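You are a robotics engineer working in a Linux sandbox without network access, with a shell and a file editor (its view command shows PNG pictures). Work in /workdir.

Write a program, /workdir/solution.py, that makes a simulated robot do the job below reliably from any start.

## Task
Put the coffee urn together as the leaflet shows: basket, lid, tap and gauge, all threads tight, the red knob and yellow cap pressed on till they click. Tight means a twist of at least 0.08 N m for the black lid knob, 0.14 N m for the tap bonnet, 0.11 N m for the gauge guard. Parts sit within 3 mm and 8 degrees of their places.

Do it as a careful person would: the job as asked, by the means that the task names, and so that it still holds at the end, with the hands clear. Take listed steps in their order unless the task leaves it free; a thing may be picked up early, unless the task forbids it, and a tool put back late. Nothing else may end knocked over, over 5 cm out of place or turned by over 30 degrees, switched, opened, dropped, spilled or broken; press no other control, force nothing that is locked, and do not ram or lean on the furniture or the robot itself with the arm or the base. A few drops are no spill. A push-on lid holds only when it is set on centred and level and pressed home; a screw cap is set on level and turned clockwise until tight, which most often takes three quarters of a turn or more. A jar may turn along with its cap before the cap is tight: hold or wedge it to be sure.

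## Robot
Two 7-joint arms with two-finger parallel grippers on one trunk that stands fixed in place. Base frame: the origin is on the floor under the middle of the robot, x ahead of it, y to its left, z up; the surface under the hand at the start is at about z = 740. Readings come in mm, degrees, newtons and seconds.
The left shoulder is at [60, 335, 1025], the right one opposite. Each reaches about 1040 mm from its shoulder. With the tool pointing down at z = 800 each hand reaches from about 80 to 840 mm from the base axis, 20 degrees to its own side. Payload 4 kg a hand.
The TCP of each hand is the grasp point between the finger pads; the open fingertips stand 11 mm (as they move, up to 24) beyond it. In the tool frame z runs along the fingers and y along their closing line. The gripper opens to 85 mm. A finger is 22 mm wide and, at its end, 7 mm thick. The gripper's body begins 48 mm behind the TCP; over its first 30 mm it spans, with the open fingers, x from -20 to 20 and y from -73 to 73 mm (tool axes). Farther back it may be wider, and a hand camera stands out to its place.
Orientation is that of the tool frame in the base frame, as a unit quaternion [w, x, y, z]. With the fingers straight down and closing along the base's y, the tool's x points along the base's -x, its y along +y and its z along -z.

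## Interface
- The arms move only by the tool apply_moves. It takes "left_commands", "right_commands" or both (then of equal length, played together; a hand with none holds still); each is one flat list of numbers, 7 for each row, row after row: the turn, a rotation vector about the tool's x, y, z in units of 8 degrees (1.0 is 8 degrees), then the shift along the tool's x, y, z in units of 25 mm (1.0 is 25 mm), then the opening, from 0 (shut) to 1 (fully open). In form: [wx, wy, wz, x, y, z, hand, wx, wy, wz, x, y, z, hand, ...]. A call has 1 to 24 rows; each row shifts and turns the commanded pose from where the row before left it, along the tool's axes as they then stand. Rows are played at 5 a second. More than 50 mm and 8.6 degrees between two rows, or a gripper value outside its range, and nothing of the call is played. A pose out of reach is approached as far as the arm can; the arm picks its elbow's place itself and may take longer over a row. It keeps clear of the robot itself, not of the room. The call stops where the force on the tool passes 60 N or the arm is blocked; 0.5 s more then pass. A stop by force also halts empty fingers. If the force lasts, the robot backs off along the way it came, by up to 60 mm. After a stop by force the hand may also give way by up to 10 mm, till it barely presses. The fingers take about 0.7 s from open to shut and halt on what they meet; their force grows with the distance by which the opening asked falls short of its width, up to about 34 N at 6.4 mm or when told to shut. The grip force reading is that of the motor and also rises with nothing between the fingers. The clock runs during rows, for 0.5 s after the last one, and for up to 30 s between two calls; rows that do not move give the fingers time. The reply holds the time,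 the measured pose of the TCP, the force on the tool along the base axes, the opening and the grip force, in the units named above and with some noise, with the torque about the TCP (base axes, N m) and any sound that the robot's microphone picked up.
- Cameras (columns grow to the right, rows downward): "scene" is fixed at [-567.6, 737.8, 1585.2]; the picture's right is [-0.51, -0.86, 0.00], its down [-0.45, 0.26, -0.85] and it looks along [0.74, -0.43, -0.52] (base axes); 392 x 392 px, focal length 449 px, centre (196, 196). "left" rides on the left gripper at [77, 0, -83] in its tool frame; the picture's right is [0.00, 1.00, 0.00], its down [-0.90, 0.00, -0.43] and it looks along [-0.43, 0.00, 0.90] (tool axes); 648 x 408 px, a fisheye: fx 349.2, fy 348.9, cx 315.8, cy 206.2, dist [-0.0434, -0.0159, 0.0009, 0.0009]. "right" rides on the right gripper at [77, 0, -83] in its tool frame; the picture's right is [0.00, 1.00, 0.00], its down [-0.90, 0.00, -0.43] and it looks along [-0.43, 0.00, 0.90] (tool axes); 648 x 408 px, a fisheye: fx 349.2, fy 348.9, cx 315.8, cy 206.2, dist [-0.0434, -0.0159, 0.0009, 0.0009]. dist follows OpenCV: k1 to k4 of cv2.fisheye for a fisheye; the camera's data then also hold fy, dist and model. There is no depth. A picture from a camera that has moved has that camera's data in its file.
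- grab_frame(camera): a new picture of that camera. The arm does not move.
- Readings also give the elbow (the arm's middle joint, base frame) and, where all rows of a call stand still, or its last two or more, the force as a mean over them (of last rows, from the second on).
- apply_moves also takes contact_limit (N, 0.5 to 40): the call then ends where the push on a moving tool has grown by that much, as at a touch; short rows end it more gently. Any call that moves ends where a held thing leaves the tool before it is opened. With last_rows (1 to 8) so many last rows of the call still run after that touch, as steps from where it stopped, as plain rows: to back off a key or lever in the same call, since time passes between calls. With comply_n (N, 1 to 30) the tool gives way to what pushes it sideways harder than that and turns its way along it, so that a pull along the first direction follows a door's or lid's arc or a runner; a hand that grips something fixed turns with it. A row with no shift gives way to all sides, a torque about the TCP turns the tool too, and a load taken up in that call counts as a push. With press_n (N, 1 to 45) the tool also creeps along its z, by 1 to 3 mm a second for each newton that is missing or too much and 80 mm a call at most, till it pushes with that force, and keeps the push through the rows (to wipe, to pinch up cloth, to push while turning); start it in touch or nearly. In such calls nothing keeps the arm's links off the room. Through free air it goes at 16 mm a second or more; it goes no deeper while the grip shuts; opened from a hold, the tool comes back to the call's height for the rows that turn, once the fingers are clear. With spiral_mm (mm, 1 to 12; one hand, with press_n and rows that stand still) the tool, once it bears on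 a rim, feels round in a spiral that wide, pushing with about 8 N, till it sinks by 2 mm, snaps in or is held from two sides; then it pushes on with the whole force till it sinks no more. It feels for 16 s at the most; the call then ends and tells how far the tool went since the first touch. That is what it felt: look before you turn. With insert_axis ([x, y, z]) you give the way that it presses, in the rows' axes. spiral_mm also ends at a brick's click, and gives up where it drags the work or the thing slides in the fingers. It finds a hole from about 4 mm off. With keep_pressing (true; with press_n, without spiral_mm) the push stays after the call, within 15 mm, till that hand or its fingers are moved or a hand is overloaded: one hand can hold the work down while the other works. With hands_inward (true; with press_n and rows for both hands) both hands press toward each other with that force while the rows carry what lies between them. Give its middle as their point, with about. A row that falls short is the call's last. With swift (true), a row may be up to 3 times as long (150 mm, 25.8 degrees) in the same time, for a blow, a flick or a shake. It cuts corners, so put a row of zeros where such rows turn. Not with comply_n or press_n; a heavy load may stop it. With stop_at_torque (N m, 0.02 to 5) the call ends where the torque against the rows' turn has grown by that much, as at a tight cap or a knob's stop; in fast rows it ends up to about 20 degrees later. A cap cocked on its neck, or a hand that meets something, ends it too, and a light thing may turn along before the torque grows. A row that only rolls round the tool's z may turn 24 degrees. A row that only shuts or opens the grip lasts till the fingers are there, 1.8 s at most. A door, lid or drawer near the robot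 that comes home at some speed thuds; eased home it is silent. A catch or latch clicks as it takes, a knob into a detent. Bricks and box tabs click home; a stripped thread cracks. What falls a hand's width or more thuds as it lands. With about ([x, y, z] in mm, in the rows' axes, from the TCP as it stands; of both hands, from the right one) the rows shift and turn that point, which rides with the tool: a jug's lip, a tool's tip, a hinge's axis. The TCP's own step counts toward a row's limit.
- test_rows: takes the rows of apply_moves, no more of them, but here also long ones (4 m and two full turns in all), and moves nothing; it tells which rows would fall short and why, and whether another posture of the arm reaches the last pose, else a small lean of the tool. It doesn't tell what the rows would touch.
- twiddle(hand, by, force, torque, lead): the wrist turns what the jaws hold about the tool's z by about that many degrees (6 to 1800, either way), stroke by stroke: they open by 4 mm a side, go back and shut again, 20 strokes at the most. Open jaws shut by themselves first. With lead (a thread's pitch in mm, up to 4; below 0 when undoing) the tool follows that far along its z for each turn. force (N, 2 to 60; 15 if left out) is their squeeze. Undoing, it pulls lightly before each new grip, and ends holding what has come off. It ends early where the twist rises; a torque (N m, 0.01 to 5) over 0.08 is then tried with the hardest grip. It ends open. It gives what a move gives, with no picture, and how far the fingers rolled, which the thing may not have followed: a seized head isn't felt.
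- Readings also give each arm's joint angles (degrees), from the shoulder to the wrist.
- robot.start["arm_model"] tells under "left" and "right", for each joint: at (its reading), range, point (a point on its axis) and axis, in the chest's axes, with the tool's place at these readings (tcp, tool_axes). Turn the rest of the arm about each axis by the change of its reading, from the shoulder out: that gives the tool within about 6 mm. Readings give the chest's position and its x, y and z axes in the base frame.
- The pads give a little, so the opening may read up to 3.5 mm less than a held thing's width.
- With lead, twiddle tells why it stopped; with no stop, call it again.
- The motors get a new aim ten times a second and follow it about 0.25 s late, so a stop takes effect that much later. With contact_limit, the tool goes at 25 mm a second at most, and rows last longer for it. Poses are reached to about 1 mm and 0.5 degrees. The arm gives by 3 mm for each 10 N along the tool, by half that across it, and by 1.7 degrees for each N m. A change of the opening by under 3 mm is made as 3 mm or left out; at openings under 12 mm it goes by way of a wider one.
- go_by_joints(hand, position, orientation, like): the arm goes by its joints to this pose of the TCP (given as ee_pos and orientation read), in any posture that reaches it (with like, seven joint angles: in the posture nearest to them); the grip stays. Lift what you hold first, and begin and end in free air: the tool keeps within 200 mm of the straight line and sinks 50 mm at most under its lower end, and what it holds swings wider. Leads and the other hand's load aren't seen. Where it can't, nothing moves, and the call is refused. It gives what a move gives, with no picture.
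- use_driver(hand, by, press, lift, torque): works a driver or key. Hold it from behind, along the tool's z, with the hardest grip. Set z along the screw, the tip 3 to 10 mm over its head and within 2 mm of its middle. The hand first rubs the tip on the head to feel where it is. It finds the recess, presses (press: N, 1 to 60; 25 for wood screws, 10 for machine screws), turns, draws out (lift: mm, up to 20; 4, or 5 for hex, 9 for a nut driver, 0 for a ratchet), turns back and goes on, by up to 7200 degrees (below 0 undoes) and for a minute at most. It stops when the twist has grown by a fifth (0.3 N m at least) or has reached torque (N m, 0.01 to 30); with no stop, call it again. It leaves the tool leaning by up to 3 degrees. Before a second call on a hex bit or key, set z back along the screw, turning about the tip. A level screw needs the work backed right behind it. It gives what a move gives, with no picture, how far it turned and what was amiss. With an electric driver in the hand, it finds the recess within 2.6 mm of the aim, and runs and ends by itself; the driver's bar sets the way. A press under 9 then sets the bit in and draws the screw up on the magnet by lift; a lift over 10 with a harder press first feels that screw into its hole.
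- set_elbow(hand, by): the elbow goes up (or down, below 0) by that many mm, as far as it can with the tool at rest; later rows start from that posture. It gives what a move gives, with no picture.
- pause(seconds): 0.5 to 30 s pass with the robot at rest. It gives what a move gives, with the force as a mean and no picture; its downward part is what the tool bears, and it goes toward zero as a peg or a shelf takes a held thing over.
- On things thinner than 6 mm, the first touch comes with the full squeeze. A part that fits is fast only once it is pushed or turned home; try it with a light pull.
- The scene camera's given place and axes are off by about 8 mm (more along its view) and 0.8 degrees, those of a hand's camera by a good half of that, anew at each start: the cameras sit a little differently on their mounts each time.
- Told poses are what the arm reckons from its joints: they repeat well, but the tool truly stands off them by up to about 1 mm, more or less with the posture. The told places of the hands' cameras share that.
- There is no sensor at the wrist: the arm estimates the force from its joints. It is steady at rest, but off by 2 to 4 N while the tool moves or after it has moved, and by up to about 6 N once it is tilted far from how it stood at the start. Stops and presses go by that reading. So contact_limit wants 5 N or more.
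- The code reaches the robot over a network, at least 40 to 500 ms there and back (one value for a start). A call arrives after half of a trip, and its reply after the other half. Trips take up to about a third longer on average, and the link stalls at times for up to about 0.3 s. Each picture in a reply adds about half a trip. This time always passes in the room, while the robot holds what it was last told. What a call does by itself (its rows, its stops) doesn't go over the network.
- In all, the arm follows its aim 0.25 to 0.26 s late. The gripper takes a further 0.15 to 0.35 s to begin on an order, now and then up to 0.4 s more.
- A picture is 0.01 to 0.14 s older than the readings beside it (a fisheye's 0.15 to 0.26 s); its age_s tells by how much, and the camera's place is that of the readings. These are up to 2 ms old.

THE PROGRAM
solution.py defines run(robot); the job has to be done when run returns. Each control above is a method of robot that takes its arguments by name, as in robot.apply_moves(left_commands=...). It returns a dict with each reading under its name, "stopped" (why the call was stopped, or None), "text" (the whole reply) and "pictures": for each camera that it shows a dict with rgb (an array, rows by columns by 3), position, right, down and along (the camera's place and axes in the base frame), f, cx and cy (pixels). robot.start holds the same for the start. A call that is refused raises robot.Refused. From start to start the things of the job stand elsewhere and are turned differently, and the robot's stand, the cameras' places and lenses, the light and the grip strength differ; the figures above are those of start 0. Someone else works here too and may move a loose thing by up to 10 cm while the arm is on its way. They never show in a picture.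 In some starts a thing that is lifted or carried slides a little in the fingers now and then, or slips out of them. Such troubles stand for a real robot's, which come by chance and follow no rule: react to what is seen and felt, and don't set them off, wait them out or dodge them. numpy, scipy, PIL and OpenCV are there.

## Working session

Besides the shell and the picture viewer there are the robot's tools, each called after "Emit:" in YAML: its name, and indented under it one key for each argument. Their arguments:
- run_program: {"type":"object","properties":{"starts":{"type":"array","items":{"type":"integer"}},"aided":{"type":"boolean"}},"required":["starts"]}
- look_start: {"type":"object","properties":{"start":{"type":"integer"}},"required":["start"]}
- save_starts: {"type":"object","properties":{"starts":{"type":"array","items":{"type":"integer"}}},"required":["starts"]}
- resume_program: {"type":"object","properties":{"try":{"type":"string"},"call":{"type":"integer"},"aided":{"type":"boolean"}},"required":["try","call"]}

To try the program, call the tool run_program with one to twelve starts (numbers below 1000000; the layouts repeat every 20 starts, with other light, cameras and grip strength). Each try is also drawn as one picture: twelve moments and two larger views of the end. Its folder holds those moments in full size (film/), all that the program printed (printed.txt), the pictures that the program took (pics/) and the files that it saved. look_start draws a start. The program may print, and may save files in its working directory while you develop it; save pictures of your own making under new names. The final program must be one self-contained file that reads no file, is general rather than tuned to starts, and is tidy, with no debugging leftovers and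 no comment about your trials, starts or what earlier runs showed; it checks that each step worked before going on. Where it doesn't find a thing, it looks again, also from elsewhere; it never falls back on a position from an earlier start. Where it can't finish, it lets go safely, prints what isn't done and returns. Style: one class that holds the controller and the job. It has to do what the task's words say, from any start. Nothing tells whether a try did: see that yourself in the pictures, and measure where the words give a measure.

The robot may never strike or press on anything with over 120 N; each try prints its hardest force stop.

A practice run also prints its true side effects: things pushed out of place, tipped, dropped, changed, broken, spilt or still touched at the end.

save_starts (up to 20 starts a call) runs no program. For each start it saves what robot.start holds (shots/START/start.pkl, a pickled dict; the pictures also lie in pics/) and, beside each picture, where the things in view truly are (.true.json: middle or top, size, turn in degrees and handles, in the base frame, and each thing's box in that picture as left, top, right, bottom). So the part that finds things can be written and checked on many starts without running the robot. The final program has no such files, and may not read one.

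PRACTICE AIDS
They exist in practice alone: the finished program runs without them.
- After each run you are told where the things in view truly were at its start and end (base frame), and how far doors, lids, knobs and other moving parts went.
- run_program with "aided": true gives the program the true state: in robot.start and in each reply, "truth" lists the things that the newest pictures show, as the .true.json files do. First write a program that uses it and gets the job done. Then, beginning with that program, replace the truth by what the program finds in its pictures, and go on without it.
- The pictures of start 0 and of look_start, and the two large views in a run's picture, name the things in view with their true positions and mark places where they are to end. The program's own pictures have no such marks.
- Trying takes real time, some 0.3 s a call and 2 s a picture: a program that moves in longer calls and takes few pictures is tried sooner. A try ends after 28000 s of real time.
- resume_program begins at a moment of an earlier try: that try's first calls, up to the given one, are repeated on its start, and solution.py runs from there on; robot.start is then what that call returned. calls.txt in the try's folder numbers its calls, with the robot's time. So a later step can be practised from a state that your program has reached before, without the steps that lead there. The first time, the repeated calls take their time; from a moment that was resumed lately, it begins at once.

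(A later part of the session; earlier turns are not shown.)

```bash
cd /workdir && ls && wc -l src/* dev/* && cat b.sh r.sh && cat src/p0_head.py src/p1_parts.py
```

```text
__pycache__
b.sh
dev
mk.sh
mont.py
pics
r.sh
runs
shots
sol.py
solution.py
src
start0
tab.py
tmp
    90 src/p0_head.py
   132 src/p1_parts.py
   432 src/p2_vision.py
   204 src/p3_arm.py
   126 src/p4_find.py
   394 src/p5_job.py
     1 dev/_res.py
    37 dev/ba.py
    22 dev/bench.py
    14 dev/d1.py
    13 dev/d2.py
    17 dev/data.py
    10 dev/e1.py
    10 dev/e10.py
    19 dev/e11.py
    15 dev/e12.py
    19 dev/e13.py
    17 dev/e14.py
    40 dev/e2.py
    36 dev/e3.py
    30 dev/e4.py
    31 dev/e5.py
    17 dev/e6.py
    23 dev/e7.py
     9 dev/e8.py
    29 dev/e9.py
     7 dev/ed.py
     0 dev/fix1.pkl
    37 dev/geo.py
    26 dev/hook.py
    58 dev/job.py
    19 dev/lay.py
    63 dev/lib.py
    58 dev/mech.py
    43 dev/off.py
    23 dev/pads.py
     5 dev/t1.py
    10 dev/t2.py
    14 dev/t3.py
    19 dev/t4.py
     8 dev/t5.py
    17 dev/t6.py
     6 dev/t7.py
    15 dev/t8.py
    20 dev/t9.py
    17 dev/top.py
    70 dev/vis.py
  2322 total
#!/bin/bash
cd /workdir; cat src/p*.py > sol.py
if [ -n "$1" ]; then f=""; for d in "$@"; do f="$f dev/$d.py"; done; cat sol.py dev/hook.py $f > solution.py; else cp sol.py solution.py; fi
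python3 -m py_compile solution.py
#!/bin/bash
# r.sh [RUN STEPNO] [extra drivers]: build the dev job, optionally resuming from a checkpoint
cd /workdir
if [ -n "$2" ]; then d=$(ls -d runs/$1* | head -1); f=$d/ck_$(printf %02d $2).ck; echo "import json; RESUME=json.loads('''$(cat $f)''')" > dev/_res.py; echo "resume try=$(basename $d) call=$(python3 -c "import json;print(json.load(open('$f'))['call'])")"; shift 2; else echo "RESUME=None" > dev/_res.py; fi
./b.sh _res job "$@"
"""Assembles the coffee urn as its leaflet shows.

Lengths are in mm, angles in degrees, forces in N. A heading is the direction, in the base frame, in
which a tool's x axis (the side of its camera) points.
"""
from dataclasses import dataclass
from types import SimpleNamespace

import cv2
import numpy as np
from scipy.optimize import least_squares, minimize
from scipy.spatial.transform import Rotation

HANDS = ("left", "right")
UP = np.array([0.0, 0.0, 1.0])
TABLE = 740.0
TRAY = 745.0

SHOULDER = {"left": np.array([60.0, 335.0, 1025.0]), "right": np.array([60.0, -335.0, 1025.0])}
UPPER_ARM, FOREARM, WRIST = 420.8, 314.4, 309.5
SIDE = {"left": 1.0, "right": -1.0}
REACH = 720.0
FULL_OPENING = 85.0
CRUISE = 890.0

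CAMERA_PLACE = np.array([76.8, 0.0, -82.5])
CAMERA_AXES = np.array([[0.0, -0.90259, -0.43051], [1.0, 0.0, 0.0], [0.0, -0.43051, 0.90259]])


class Setback(Exception):
    """Something did not go as planned; the step may be tried again."""


class Unfinished(Exception):
    """The job cannot go on."""


def vec(*values):
    return np.array(values, float)


def unit(v):
    return v / (np.linalg.norm(v, axis=-1, keepdims=True) + 1e-12)


def toward(angle):
    return vec(np.cos(np.radians(angle)), np.sin(np.radians(angle)), 0.0)


def bearing(v):
    return float(np.degrees(np.arctan2(v[1], v[0])))


def wrap(angle, period=360.0):
    return (angle + period / 2) % period - period / 2


def at_height(point, z):
    return vec(point[0], point[1], z)


def apart(a, b):
    return float(np.hypot(a[0] - b[0], a[1] - b[1]))


def turned(rotvec):
    return Rotation.from_rotvec(rotvec, degrees=True).as_matrix()


def rotvec_of(matrix):
    return Rotation.from_matrix(matrix).as_rotvec(degrees=True)


def swing(a, b):
    """The shortest rotation that takes direction a to direction b, as a rotation vector."""
    axis = np.cross(a, b)
    return unit(axis) * np.degrees(np.arctan2(np.linalg.norm(axis), np.dot(a, b)))


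def facing(heading, pitch=0.0):
    """Tool axes with the fingers down, pitched away from the camera's side."""
    x = toward(heading)
    return np.column_stack([x, np.cross(-UP, x), -UP]) @ turned([0.0, -pitch, 0.0])


def fingertip(opening):
    """How far the fingertips stand beyond the TCP."""
    return float(np.sqrt(57.5 ** 2 - (opening / 2 - 5.7) ** 2) - 33.4)


# -------------------------------------------------------------------- the parts

SECTION_SCALE = 4
# Hue, its spread and the least saturation of the plain colours.
HUES = {"red": (7, 11, 0.28), "orange": (26, 9, 0.31), "yellow": (51, 15, 0.31), "blue": (218, 18, 0.16)}


def circle(count):
    angle = np.linspace(0, 2 * np.pi, count, endpoint=False)
    return np.column_stack([np.cos(angle), np.sin(angle), 0 * angle])


@dataclass(eq=False)
class Shape:
    """A turned shape. Its profile is (radius, height) pairs up the outside, over the top and down the
    inside; rings are the indices of those that show as edges."""
    name: str
    colour: str
    profile: list
    rings: tuple
    shown_from: float = -1.0

    def __post_init__(self):
        self.profile = profile = np.array(self.profile, float)
        self.radius, self.height = profile.max(0)
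        self.spacing = self.radius / 12 + 0.6
        section = np.zeros((int(self.height * SECTION_SCALE) + 2, int(self.radius * SECTION_SCALE) + 2), np.uint8)
        cv2.fillPoly(section, [np.round(profile * SECTION_SCALE).astype(np.int32)], 1)
        self.section = cv2.erode(section, np.ones((3, 3), np.uint8)) > 0
        rings = [(circle(int(2 * np.pi * r / self.spacing) + 4), r, z) for r, z in profile[list(self.rings)]]
        self.ring_points = np.concatenate([c * r + UP * z for c, r, z in rings])
        self.ring_tangents = np.concatenate([np.cross(UP, c) for c, _, _ in rings])
        bands = [a + (b - a) * t for a, b in zip(profile, profile[1:]) for t in (0.3, 0.7)]
        self.skin = np.concatenate([circle(int(5 + 9 * r / self.radius)) * r + UP * z for r, z in bands])

    def lying(self):
        """The slope of the axis and the height of the middle when the shape lies on its side."""
        slopes = np.radians(np.arange(-40, 40, 0.5))
        heights = (np.outer(np.cos(slopes), self.profile[:, 0])
                   - np.outer(np.sin(slopes), self.profile[:, 1] - self.height / 2)).max(1)
        return slopes[heights.argmin()], heights.min()

    def slices(self, foot, axis):
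        """The middles and radii of some cuts across the shape."""
        outside = self.profile[:self.profile[:, 1].argmax() + 1]
        cuts = [a + (b - a) * t for a, b in zip(outside, outside[1:])
                for t in np.linspace(1, 0, int(abs(b[1] - a[1]) / 15) + 1, endpoint=False)]
        return [(foot + axis * z, r) for r, z in [outside[0], *cuts]]


PUMP = Shape("pump tube", "steel", [(0, 0), (25, 0), (25, 2), (5, 15), (5, 76), (10, 76), (10, 79), (5, 79), (5, 165),
                                    (3.3, 165), (3.3, 150), (0, 150)], (2, 6, 8, 9))
WIDE_SPRING = Shape("wide basket spring", "steel", [(7.7, 0), (9.5, 0), (9.5, 21.5), (7.7, 21.5), (7.7, 0)], (1, 2, 3))
BASKET = Shape("coffee basket", "steel", [(6, 0), (58, 0), (58, 46), (60, 46), (60, 48), (57, 48), (57, 3), (8, 3),
                                          (8, 46), (6, 46)], (1, 4, 5, 6, 8, 9))
FILTER = Shape("mesh filter", "mirror", [(10, 0), (54, 0), (54, 3), (50, 3), (13, 3), (13, 22), (10, 22)], (1, 2, 3, 4, 5, 6))
SPREADER = Shape("water spreader", "steel", [(6, 0), (61, 0), (61, 2.5), (11, 2.5), (11, 16), (6, 16)], (2, 3, 4, 5))
LID = Shape("urn lid", "steel", [(0, 0), (70, 0), (70, 9), (78, 9), (78, 11.5), (70, 13), (12, 22), (12, 31), (3, 31),
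                                 (3, 43), (0, 43)], (4, 6, 7, 9))
KNOB = Shape("black lid knob", "black", [(0, 0), (10, 0), (10, 12), (17, 16), (17, 25), (14, 28), (0, 28)], (1, 3, 4))
CUP = Shape("seat cup", "orange", [(0, 0), (9.2, 0), (9.2, 18), (5.3, 18), (5.3, 6), (0, 6)], (1, 2, 3))
STEM = Shape("tap stem", "white", [(0, 0), (5, 0), (5, 12), (9, 12), (9, 15), (3, 15), (3, 62), (0, 62)], (3, 4, 6), 11)
NARROW_SPRING = Shape("narrow tap spring", "steel", [(5.2, 0), (6.8, 0), (6.8, 19.5), (5.2, 19.5), (5.2, 0)], (1, 2, 3))
BONNET = Shape("tap bonnet", "black", [(14, 0), (17.5, 0), (17.5, 23), (4.5, 23), (4.5, 18), (14, 18)], (1, 2, 3))
RED_KNOB = Shape("red tap knob", "red", [(0, 0), (7, 0), (7, 14), (11, 19), (11, 28), (8.5, 31), (0, 31)], (1, 3, 4))
SEAL = Shape("gauge seal", "blue", [(3.2, 0), (7.2, 0), (7.2, 9), (3.2, 9)], (1, 2, 3))
GLASS = Shape("gauge tube", "steel", [(5, 0), (7, 0), (7, 124), (5, 124)], (1, 2, 3), 14)
GUARD = Shape("gauge guard", "steel", [(11, 0), (14.6, 0), (14.6, 15.5), (9.8, 15.5), (10.2, 131), (8, 131), (8, 9), (11, 9)],
              (1, 2, 4, 5))
CAP = Shape("gauge cap", "yellow", [(0, 0), (12.5, 0), (12.5, 16), (10.5, 19), (0, 19)], (1, 2))
TAP = Shape("tap", "mirror", [(0, 0), (13.5, 0), (13.5, 45), (11.5, 45), (10, 43.5), (10, 13), (0, 13)], (1, 2, 3, 4))
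SOCKET = Shape("gauge socket", "mirror", [(0, 0), (11.5, 0), (11.5, 30), (9.3, 30), (8, 28.7), (8, 13), (0, 13)], (1, 2, 3, 4))
URN = Shape("coffee urn body", "mirror", [(0, 0), (78, 0), (78, 30), (74, 30), (74, 212), (75.5, 212), (75.5, 215), (72.5, 215),
                                          (72.5, 50), (0, 50)], (1, 6, 7))
RIM = Shape("urn's rim", "mirror", [(72.5, 0), (75.5, 0), (75.5, 3), (72.5, 3)], (2, 3))
HANDLE_REACH, HANDLE_HEIGHT = 99.0, 918.0

# Where the urn's fixtures stand: distance from its axis, angle from the tap's side, height of the foot.
SITES = {URN: (0.0, 0.0, TABLE), TAP: (133.0, 0.0, 799.0), SOCKET: (116.0, -47.0, 799.0)}

# The parts of each hand, those that are easiest to tell apart first.
PARTS = {"left": [FILTER, LID, BASKET, PUMP],
         "right": [SPREADER, CUP, RED_KNOB, CAP, SEAL, BONNET, KNOB, STEM, WIDE_SPRING, GLASS, GUARD, NARROW_SPRING]}
OFTEN_LYING = (GUARD, NARROW_SPRING)


@dataclass(eq=False)
class Step:
    """How one part is fitted. Heights are those of feet in the base frame, unless said otherwise."""
    part: Shape
    hand: str
    width: float            # where it is gripped
    tips: float             # height of the fingertips over its foot
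    site: Shape             # the fixture that it belongs to
    guide: Shape            # what it goes into or over
    release: float          # where it is let go
    seat: float             # where it ends
    squeeze: float = 85.0   # by how much the opening asked falls short of the width
    pitch: float = 0.0
    twist: float = 0.0      # at which a screwed part is left, in N m
    clicks: bool = False


STEPS = [
    Step(PUMP, "left", 10, 115, URN, RIM, 786, 786),
    Step(WIDE_SPRING, "right", 19, 8, URN, PUMP, 894, 865, squeeze=3),
    Step(BASKET, "left", 16, 23, URN, PUMP, 887, 887),
    Step(FILTER, "left", 26, 8, URN, BASKET, 890, 890),
    Step(SPREADER, "right", 22, 5, URN, BASKET, 935, 935),
    Step(LID, "left", 24, 24, URN, RIM, 946, 946),
    Step(KNOB, "right", 34, 12, URN, LID, 980, 977, twist=0.16),
    Step(CUP, "right", 18, 11, TAP, TAP, 833, 812, squeeze=5),
    Step(STEM, "right", 6, 40, TAP, TAP, 818, 818),
    Step(NARROW_SPRING, "right", 13.5, 9, TAP, TAP, 835, 833, squeeze=3.5),
    Step(BONNET, "right", 36, 8, TAP, TAP, 841, 835.5, twist=0.25),
    Step(RED_KNOB, "right", 22, 13, TAP, BONNET, 869, 867.5, clicks=True),
    Step(SEAL, "right", 14.5, 4.5, SOCKET, SOCKET, 826.5, 812, squeeze=5.5, pitch=10),
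    Step(GLASS, "right", 14, 95, SOCKET, SOCKET, 821, 821, squeeze=6),
    Step(GUARD, "right", 20.5, 115, SOCKET, GLASS, 827, 821.5, twist=0.2),
    Step(CAP, "right", 25, 7, SOCKET, GUARD, 948, 946, clicks=True),
]
SEATS = {step.part: step.seat for step in STEPS} | {fixture: site[2] for fixture, site in SITES.items()} | {RIM: 952.0}

# The urn is worked on at this distance ahead, with its tap on this side: both arms reach all of it there.
WORK_DISTANCE = 497.0
WORK_SIDE = -30.0

THREAD_TURN = 1080.0
TIPPING = -55.0  # the pitch at which a part is taken that is to be tipped by a quarter turn
ALL_ROUND = np.arange(-180.0, 180.0, 15.0)
```

```bash
cd /workdir && cat src/p2_vision.py
```

```text
# -------------------------------------------------------------------- cameras

def view_of(picture, place, opening, mount):
    """A hand camera's picture with the tool's pose and the maps that the searches read."""
    u, _, vt = np.linalg.svd(np.column_stack([picture[key] for key in ("right", "down", "along")]))
    axes = u @ vt @ CAMERA_AXES.T
    view = SimpleNamespace(
        place=(place + np.array(picture["position"]) - axes @ CAMERA_PLACE) / 2, axes=axes, opening=opening,
        focal=vec(picture["f"], picture["fy"]), middle=vec(picture["cx"], picture["cy"]) - 0.5,
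        bend=np.array(picture["dist"]), maps={},
        image=cv2.GaussianBlur(np.asarray(picture["rgb"], np.float32), (0, 0), 0.7))
    mount_camera(view, mount)
    view.free = ~hand_mask(view)
    return view


def mount_camera(view, mount):
    """Places a view's camera; mount is its shift and turn, in the tool's axes, from where it is told."""
    view.eye = view.place + view.axes @ (CAMERA_PLACE + mount[:3])
    view.lens = view.axes @ turned(mount[3:]) @ CAMERA_AXES


def fisheye(view, angle):
    return angle * np.polyval([*view.bend[::-1], 1.0], angle * angle)


def project(view, points):
    q = (points - view.eye) @ view.lens
    off = np.hypot(q[..., 0], q[..., 1]) + 1e-9
    angle = np.minimum(np.arctan2(off, q[..., 2]), 1.4)
    return q[..., :2] * (fisheye(view, angle) / off)[..., None] * view.focal + view.middle


def sight(view, pixels):
    m = (np.asarray(pixels, float) - view.middle) / view.focal
    off = np.linalg.norm(m, axis=-1, keepdims=True) + 1e-9
    angle = off.copy()
    for _ in range(8):
        angle *= off / fisheye(view, angle)
    return np.concatenate([m * np.sin(angle) / off, np.cos(angle)], -1) @ view.lens.T


def on_level(view, pixels, z):
    rays = sight(view, pixels)
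    return view.eye + rays * (z - view.eye[2]) / np.minimum(rays[..., 2:], -0.05)


def at_pixels(image, pixels):
    """An image's values at pixels, zero outside it."""
    u, v = np.moveaxis(np.round(pixels).astype(int), -1, 0)
    within = (u >= 0) & (v >= 0) & (u < image.shape[1]) & (v < image.shape[0])
    values = image[np.where(within, v, 0), np.where(within, u, 0)]
    return values * within.reshape(within.shape + (1,) * (image.ndim - 2))


def fill_hull(mask, pixels):
    hull = cv2.convexHull(np.round(np.clip(pixels, -2000, 2000) * 8).astype(np.int32))
    cv2.fillConvexPoly(mask, hull, 1, shift=3)


def hand_mask(view):
    """The pixels that show the fingers, or lie beyond the lens."""
    mask = np.zeros(view.image.shape[:2], np.uint8)
    tip, gap = fingertip(view.opening), view.opening / 2
    links = [(10, [(gap, tip), (gap + 8, tip), (gap + 15, tip - 10), (gap, tip - 38), (gap + 17, tip - 38)]),
             (14, [(gap + 2, tip - 36), (gap + 17, tip - 33), (gap + 2, tip - 55), (gap + 32, tip - 44),
                   (gap + 34, tip - 58)]),
             (20, [(gap + 2, tip - 46), (gap + 15, tip - 44), (6, -70), (20, -80)]),
             (14, [(gap + 22, tip - 47), (gap + 33, tip - 47), (72, -75), (30, -80)])]
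    for half, section in links:
        corners = np.array([(x, y, z) for x in (-half, half) for y, z in section])
        corners = (corners[:, None] + corners[None]).reshape(-1, 3) / 2
        for side in (-1, 1):
            fill_hull(mask, project(view, view.place + (corners * [1, side, 1]) @ view.axes.T))
    rows, columns = np.indices(mask.shape)
    mask[np.hypot(columns - view.middle[0], rows - view.middle[1]) > 0.95 * view.focal[0]] = 1
    mask[[0, -1]] = mask[:, [0, -1]] = 1
    return cv2.dilate(mask, np.ones((5, 5), np.uint8)) > 0


def edge_map(view):
    """For each pixel, the doubled angle of the edge through it, as a vector of length 1 at clear edges."""
    image = np.sqrt(view.image + 8)
    gx, gy = (cv2.Sobel(image, cv2.CV_32F, dx, 1 - dx, scale=1 / 8) for dx in (1, 0))
    strength = (gx * gx + gy * gy).sum(2)
    floor = 0.02 + 4 * np.median(strength[view.free])
    return np.dstack([(gx * gx - gy * gy).sum(2), 2 * (gx * gy).sum(2)]) / (strength + floor)[..., None]


def detail_map(view):
    """For each pixel, a vector of length 1 where there is fine detail, and of length 0 on a bare floor."""
    image = np.sqrt(view.image + 8)
    fine = cv2.GaussianBlur(((image - cv2.GaussianBlur(image, (0, 0), 1.2)) ** 2).sum(2), (0, 0), 1.2) ** 1.5
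    return np.dstack([fine / (fine + (0.012 + 5 * np.median(fine[view.free]) ** (2 / 3)) ** 1.5), 0 * fine])


def blurred(view, kind, blur):
    """One of those two maps, blurred, and blank where the picture shows the hand."""
    if kind not in view.maps:
        view.maps[kind] = (kind(view) * view.free[..., None]).astype(np.float32)
    if (kind, blur) not in view.maps:
        view.maps[kind, blur] = cv2.GaussianBlur(view.maps[kind], (0, 0), blur)
    return view.maps[kind, blur]


def ramp(values, low, high):
    return np.clip((values - low) / (high - low), 0, 1)


def colour_map(view, colour):
    """How well each pixel fits a colour, from 0 to 1."""
    if colour not in view.maps:
        hue, saturation, value = cv2.split(cv2.cvtColor(view.image / 255, cv2.COLOR_RGB2HSV))
        green = ramp(abs(wrap(hue - 135)), 65, 45) * ramp(saturation, 0.1, 0.22)
        if colour in HUES:
            middle, spread, least = HUES[colour]
            fit = ramp(abs(wrap(hue - middle)), spread + 6, spread) * ramp(saturation, least, least + 0.14)
        else:
            plain = (1 - green) * ramp(saturation, 0.6, 0.4)
            light = value / np.percentile(value[view.free], 70)
            fit = {"green": green, "black": ramp(light, 0.8, 0.62), "white": plain * ramp(light, 0.5, 0.75),
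                   "steel": 0.25 + 0.75 * plain * ramp(value, 0.08, 0.2), "mirror": np.ones_like(hue)}[colour]
        view.maps[colour] = (fit * view.free).astype(np.float32)
    return view.maps[colour]


def sample(image, pixels):
    """An image's values between pixels, zero outside it."""
    values = cv2.remap(image, pixels.reshape(1, -1, 2).astype(np.float32), None, cv2.INTER_LINEAR)
    return values.reshape(pixels.shape[:-1] + image.shape[2:])


# -------------------------------------------------------------------- turned shapes in a picture

FAINT, CLEAR = 0.2, 0.33
SLIDES = np.eye(6)[:2]
SHIFTS = np.diag([1.0, 1.0, 2.0, 0.0, 0.0, 0.0])[:3]


def frame_about(axis, toward_eye):
    """Axes with z along a shape's axis and x toward the eye."""
    across = toward_eye - (toward_eye @ axis) * axis + vec(1e-6, 2e-6, 3e-6)
    x = unit(across - (across @ axis) * axis)
    return np.column_stack([x, np.cross(axis, x), axis])


def unhidden(shape, points, eye):
    """Which points the shape itself leaves in sight; all is in the shape's own axes."""
    steps = np.geomspace(0.8, 2 * shape.radius + shape.height, 40)[:, None, None]
    path = points + steps * unit(eye - points)
    cells = np.stack([np.hypot(path[..., 0], path[..., 1]), path[..., 2]], -1) * SECTION_SCALE
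    covered = at_pixels(shape.section, cells).any(0)
    return ~covered & (points[:, 2] >= shape.shown_from)


def skin_of(shape, foot, axis, eye):
    """Points of a turned shape's surface that are in sight, as offsets from its foot."""
    frame = frame_about(axis, eye - foot)
    return shape.skin[unhidden(shape, shape.skin, (eye - foot) @ frame)] @ frame.T


def edges_of(shape, foot, axis, eye):
    """Points on the edges that a turned shape shows, as offsets from its foot, and their directions."""
    frame = frame_about(axis, eye - foot)
    eye = (eye - foot) @ frame
    points, tangents = [shape.ring_points], [shape.ring_tangents]
    for (r0, z0), (r1, z1) in zip(shape.profile, shape.profile[1:]):
        if z1 - z0 > 2.5:
            cosine = (r0 + (eye[2] - z0) * (r1 - r0) / (z1 - z0)) / (eye[0] + 1e-6)
            if abs(cosine) < 0.97:
                count = int((z1 - z0) / shape.spacing * eye[0] / np.linalg.norm(eye)) + 1
                share = (np.arange(count)[:, None] + 0.5) / count
                for sine in vec(-1, 1) * np.sqrt(1 - cosine ** 2):
                    low, high = vec(r0 * cosine, r0 * sine, z0), vec(r1 * cosine, r1 * sine, z1)
                    points.append(low + share * (high - low))
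                    tangents.append(unit(high - low) + 0 * share)
    points, tangents = np.concatenate(points), np.concatenate(tangents)
    shown = unhidden(shape, points, eye)
    return points[shown] @ frame.T, tangents[shown] @ frame.T


def outline(view, shape, foot, axis):
    """The pixels round a shape's outline, in turn."""
    round_about = circle(30) @ frame_about(axis, view.eye - foot).T
    rings = project(view, foot + shape.profile[:, :1, None] * round_about + shape.profile[:, 1:, None] * axis)
    corner = rings.min((0, 1)) - 1
    rings = 2 * (rings - corner)
    mask = np.zeros(rings.max((0, 1)).astype(int)[::-1] + 3, np.uint8)
    for low, high in zip(rings, rings[1:]):
        fill_hull(mask, np.concatenate([low, high]))
    return max(cv2.findContours(mask, cv2.RETR_EXTERNAL, cv2.CHAIN_APPROX_NONE)[0], key=len)[:, 0] / 2 + corner


def hide(view, shape, foot, axis):
    """Leaves out of a view what a shape covers."""
    mask = cv2.fillPoly(np.zeros(view.free.shape, np.uint8), [np.round(outline(view, shape, foot, axis)).astype(np.int32)], 1)
    view.free = view.free & (cv2.dilate(mask, np.ones((5, 5), np.uint8)) == 0)
    view.maps = {}


def doubled(normals):
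    u, v = normals.T
    return np.column_stack([u * u - v * v, 2 * u * v])


def edge_cue(view, shape, foot, axis):
    """A shape's edges as a cue: a map, layers of points (from the foot) at which it is read, the weights
    with which the layers add up, and the direction of the edge at each point."""
    points, tangents = edges_of(shape, foot, axis, view.eye)
    here, ahead = project(view, foot + np.stack([points, points + 0.2 * tangents]))
    normals = -doubled(unit(ahead - here))
    return edge_map, points[None], normals[None], normals


def outline_cue(view, shape, foot, axis):
    """Detail just inside a shape's outline and none just outside, as a cue."""
    pixels = outline(view, shape, foot, axis)
    normals = unit(np.roll(pixels, -4, 0) - np.roll(pixels, 4, 0))[::3, ::-1] * [-1, 1]
    layers = pixels[::3] + vec(0.5, 6.0)[:, None, None] * normals
    points = on_level(view, layers, middle_of(shape, foot, axis)[2]) - foot
    return detail_map, points, np.multiply.outer([1, -1], np.tile([1, 0], (len(normals), 1))), doubled(normals)


def cue_for(axis):
    """Edges place a standing shape best; a lying one shows too many lines of its own."""
    return edge_cue if abs(axis[2]) > 0.9 else outline_cue


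def balanced(fits, normals):
    """The mean fit of a cue's points, with half the weight on those whose direction fits worst."""
    main = unit(normals.sum(0))
    kinds = np.maximum(normals @ np.array([main, -main, [-main[1], main[0]], [main[1], -main[0]]]).T + 0.1, 0)
    return (fits.mean(-1) + (fits @ (kinds / (kinds.sum(0) + 1e-6))).min(-1)) / 2


def agreement(view, shape, foot, axis, blur=0.7, cue=edge_cue):
    """How well a picture bears a pose out (up to 1), and the share of the cue that it could show."""
    kind, points, weights, normals = cue(view, shape, foot, axis)
    pixels, skin = project(view, foot + points), project(view, foot + skin_of(shape, foot, axis, view.eye))
    seen, skin_seen = at_pixels(view.free, pixels).all(0), at_pixels(view.free, skin)
    if seen.sum() < 8 or not skin_seen.any():
        return 0.0, 0.0
    fit = balanced((sample(blurred(view, kind, blur), pixels) * weights).sum((0, 2))[seen], normals[seen])
    return float(fit * sample(colour_map(view, shape.colour), skin)[skin_seen].mean()), float(seen.mean())


def refine(views, shape, foot, axis, freedom, blurs=(2.0, 0.7)):
    """Moves a pose, by the rows of freedom (a shift and a turn about the middle), to where it fits best."""
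    freedom = np.array(freedom, float)
    for blur in blurs:
        half = axis * shape.height / 2
        cues = [(view, *cue_for(axis)(view, shape, foot, axis)) for view in views]

        def misfit(amounts):
            change = amounts @ freedom
            turn = turned(change[3:]).T
            total = 0.0
            for view, kind, points, weights, normals in cues:
                pixels = project(view, foot + half + change[:3] + (points - half) @ turn)
                total -= (sample(blurred(view, kind, blur), pixels) * weights).sum() / len(normals)
            return total

        simplex = np.vstack([np.zeros(len(freedom)), np.eye(len(freedom)) * blur])
        change = minimize(misfit, simplex[0], method="Nelder-Mead",
                          options={"initial_simplex": simplex, "xatol": 0.04 * blur, "fatol": 1.0}).x @ freedom
        axis = turned(change[3:]) @ axis
        foot = foot + half + change[:3] - axis * shape.height / 2
    return foot, axis


def scan(view, shape, level, axes, wanted, count):
    """The likeliest poses of a shape whose middle is on a level, with one of the axes, where wanted(places)."""
    scale = view.focal[0] / max(view.eye[2] - level, 60.0)
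    stride = int(np.clip(round(scale * shape.radius / 9), 1 if len(axes) == 1 else 2, 4))
    pad, tile, cue = 200, 54 if len(axes) == 1 else 108, cue_for(axes[0])
    image = blurred(view, edge_map if cue is edge_cue else detail_map, max(0.7 * stride, 1.0))
    image, colours = np.pad(image.view(np.complex64)[..., 0], pad), np.pad(colour_map(view, shape.colour), pad)
    found = []
    for top, left in np.ndindex(-(-view.free.shape[0] // tile), -(-view.free.shape[1] // tile)):
        grid = np.mgrid[left * tile:(left + 1) * tile:stride, top * tile:(top + 1) * tile:stride].T
        places = on_level(view, grid, level)
        keep = wanted(places) & at_pixels(view.free, grid)
        if not keep.any():
            continue
        rows, columns = np.nonzero(keep)
        row, column = int(rows.mean()), int(columns.mean())

        def values(source, offsets):
            """A map at offsets from each kept place, reckoned along one row and one column of the tile."""
            across, down = (project(view, line[:, None] + offsets) for line in (places[row], places[:, column]))
            across, down = (np.round(p).astype(int) @ [1, source.shape[1]] for p in (across + pad, down - down[row]))
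            return source.take(across[columns] + down[rows], mode="clip")

        best = []
        for axis in axes:
            half = axis * shape.height / 2
            foot = places[row, column] - half
            _, points, weights, normals = cue(view, shape, foot, axis)
            pick = np.linspace(0, len(normals) - 1, 70).astype(int)
            fits = sum((values(image, layer[pick] - half) * (weight[pick] @ [1, -1j]).astype(np.complex64)).real
                       for layer, weight in zip(points, weights))
            skin = skin_of(shape, foot, axis, view.eye)
            score = balanced(fits, normals[pick]) * values(colours, skin[::len(skin) // 16 + 1] - half).mean(1)
            best.append((score.max(), places[keep][score.argmax()] - half, axis))
        found += sorted(best, key=lambda entry: -entry[0])[:2]
    return [entry[1:] for entry in sorted(found, key=lambda entry: -entry[0])[:count]]


def support(views, shape, foot, axis):
    """How well the pictures together bear out that a loose part has a pose."""
    scores, shares = np.array([agreement(view, shape, foot, axis, cue=cue)
                               for view in views for cue in (edge_cue, outline_cue)]).T
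    return float(scores @ shares ** 2 / max((shares ** 2).sum(), 1.6))


def floor_at(views, place, radius):
    """The height of what a thing stands on: the green tray or the table."""
    around = at_height(place, TRAY) + circle(24) * (radius + 5)
    green = np.concatenate([sample(colour_map(view, "green"), pixels)[at_pixels(view.free, pixels)]
                            for view in views for pixels in [project(view, around)]])
    return TRAY if green.sum() > 0.3 * len(green) else TABLE


def roughness(view, points):
    """How much detail shows at points: near 0 on a bare floor, 1 where they are not in the picture."""
    pixels = project(view, points)
    return np.where(at_pixels(view.free, pixels), ramp(at_pixels(blurred(view, detail_map, 0.7), pixels)[..., 0], 0.2, 0.9), 1)


def freedom_of(axis):
    """The ways in which a thing may be shifted on its floor."""
    if abs(axis[2]) > 0.9:
        return SLIDES
    return [[*(2 * unit(at_height(axis, 0))), 0, 0, 0], [*unit(np.cross(UP, axis)), 0, 0, 0], [0, 0, 0, 0, 0, 1.5]]


def search(views, shape, wanted, toppled, count=3):
    """Poses of a loose part as (support, foot, axis), the best first."""
    attitudes = [([UP], shape.height / 2, 1.0)]
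    if toppled:
        slope, height = shape.lying()
        turns = circle(max(int(shape.height / 2), 18))
        attitudes += [(turns * np.cos(slope) + UP * np.sin(slope), height, 1.0), ([-UP], shape.height / 2, 0.85)]
    found = []
    for axes, height, weight in attitudes:
        for view in views:
            poses = scan(view, shape, TRAY - 2 + height, axes, wanted, count)
            if len(axes) > 1:
                poses += [(foot + axis * shape.height * [1, 1, 0], axis * [-1, -1, 1]) for foot, axis in poses[:2]]
            for foot, axis in poses:
                middle = foot + axis * shape.height / 2
                middle = on_level(view, project(view, middle), floor_at(views, middle, shape.radius) + height)
                showing = [v for v in views if v is view or at_pixels(v.free, project(v, middle[None]))[0]]
                pose = refine(showing, shape, middle - axis * shape.height / 2, axis, freedom_of(axis))
                found.append((weight * support(showing, shape, *pose), *pose))
    best = []
    for entry in sorted(found, key=lambda entry: -entry[0]):
        if all(apart(middle_of(shape, *entry[1:]), middle_of(shape, *other[1:])) > 12 for other in best):
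            best.append(entry)
    return best


def middle_of(shape, foot, axis):
    return foot + axis * shape.height / 2


def mount_from(views, mark, foot):
    """How a camera sits on its hand, from views of a flat part that stands near foot, at that height."""
    mount, face = np.zeros(6), UP * mark.profile[2, 1]
    for first in (True, False):
        pixels = []
        for view in views:
            mount_camera(view, mount)
            guesses = first and scan(view, mark, foot[2] + mark.height / 2, [UP], near(foot, 45), 1)
            seen, _ = refine([view], mark, guesses[0][0] if guesses else foot, UP, SHIFTS, (3.0, 1.5, 0.7))
            pixels.append(project(view, seen + face))

        def misfit(unknowns):
            for view in views:
                mount_camera(view, unknowns[:6])
            point = at_height(unknowns[6:], foot[2]) + face
            return np.concatenate([*(project(view, point) - pixel for view, pixel in zip(views, pixels)),
                                   unknowns[:6] * [0.02, 0.02, 0.02, 0.2, 0.2, 0.2]])

        fit = least_squares(misfit, [*mount, *foot[:2]], loss="soft_l1", f_scale=0.3)
        mount, foot = fit.x[:6], at_height(fit.x[6:], foot[2])
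    print('calib', mount, foot, abs(fit.fun[:-6]).round(2))  # DEV
    return mount, np.percentile(abs(fit.fun[:-6]), 75)


def near(place, distance):
    return lambda places: np.linalg.norm((places - place)[..., :2], axis=-1) < distance


def locate(view, shape, guess, distance):
    """The likeliest foot of an upright shape on the level of a guess and near it, as (support, foot)."""
    starts = scan(view, shape, guess[2] + shape.height / 2, [UP], near(guess, distance), 3)
    feet = [refine([view], shape, foot, UP, SLIDES, (2.5, 0.7))[0] for foot, _ in [(guess, UP), *starts]]
    scored = [(agreement(view, shape, foot, UP)[0], foot) for foot in feet]
    return max(scored, key=lambda entry: entry[0] - 0.1 * apart(entry[1], guess) / distance)


def handle_side(view, urn):
    """The direction, up to a half turn, in which the urn's black handles stand out."""
    shade = np.log(view.image.mean(2) + 10)

    def contrast(side):
        gains = []
        for turn in (0, 180):
            middle, along = at_height(urn + HANDLE_REACH * toward(side + turn), HANDLE_HEIGHT), toward(side + turn + 90)
            bar = middle + np.outer(np.arange(-27, 28, 3), along)
            on, beside = project(view, bar), project(view, bar + 9 * toward(side + turn))
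            seen = at_pixels(view.free, on) & at_pixels(view.free, beside)
            gains.append(np.clip(sample(shade, beside) - sample(shade, on), -0.6, 0.6) * seen)
        return np.mean(gains)

    return max(np.arange(0.0, 180.0, 1.0), key=contrast)


def fixtures_in(view, urn, side):
    """How well a picture shows the tap and the socket about a side of the urn, and at which side it does best."""
    def score(angle):
        return np.mean([agreement(view, fixture, fixture_foot(fixture, urn, angle), UP, 1.2)[0] for fixture in (TAP, SOCKET)])

    return max((score(angle), wrap(angle)) for angle in side + np.arange(-8, 8.1, 0.5))


def fixture_foot(fixture, urn, tap_side):
    reach, turn, z = SITES[fixture]
    return at_height(urn + reach * toward(tap_side + turn), z)
```

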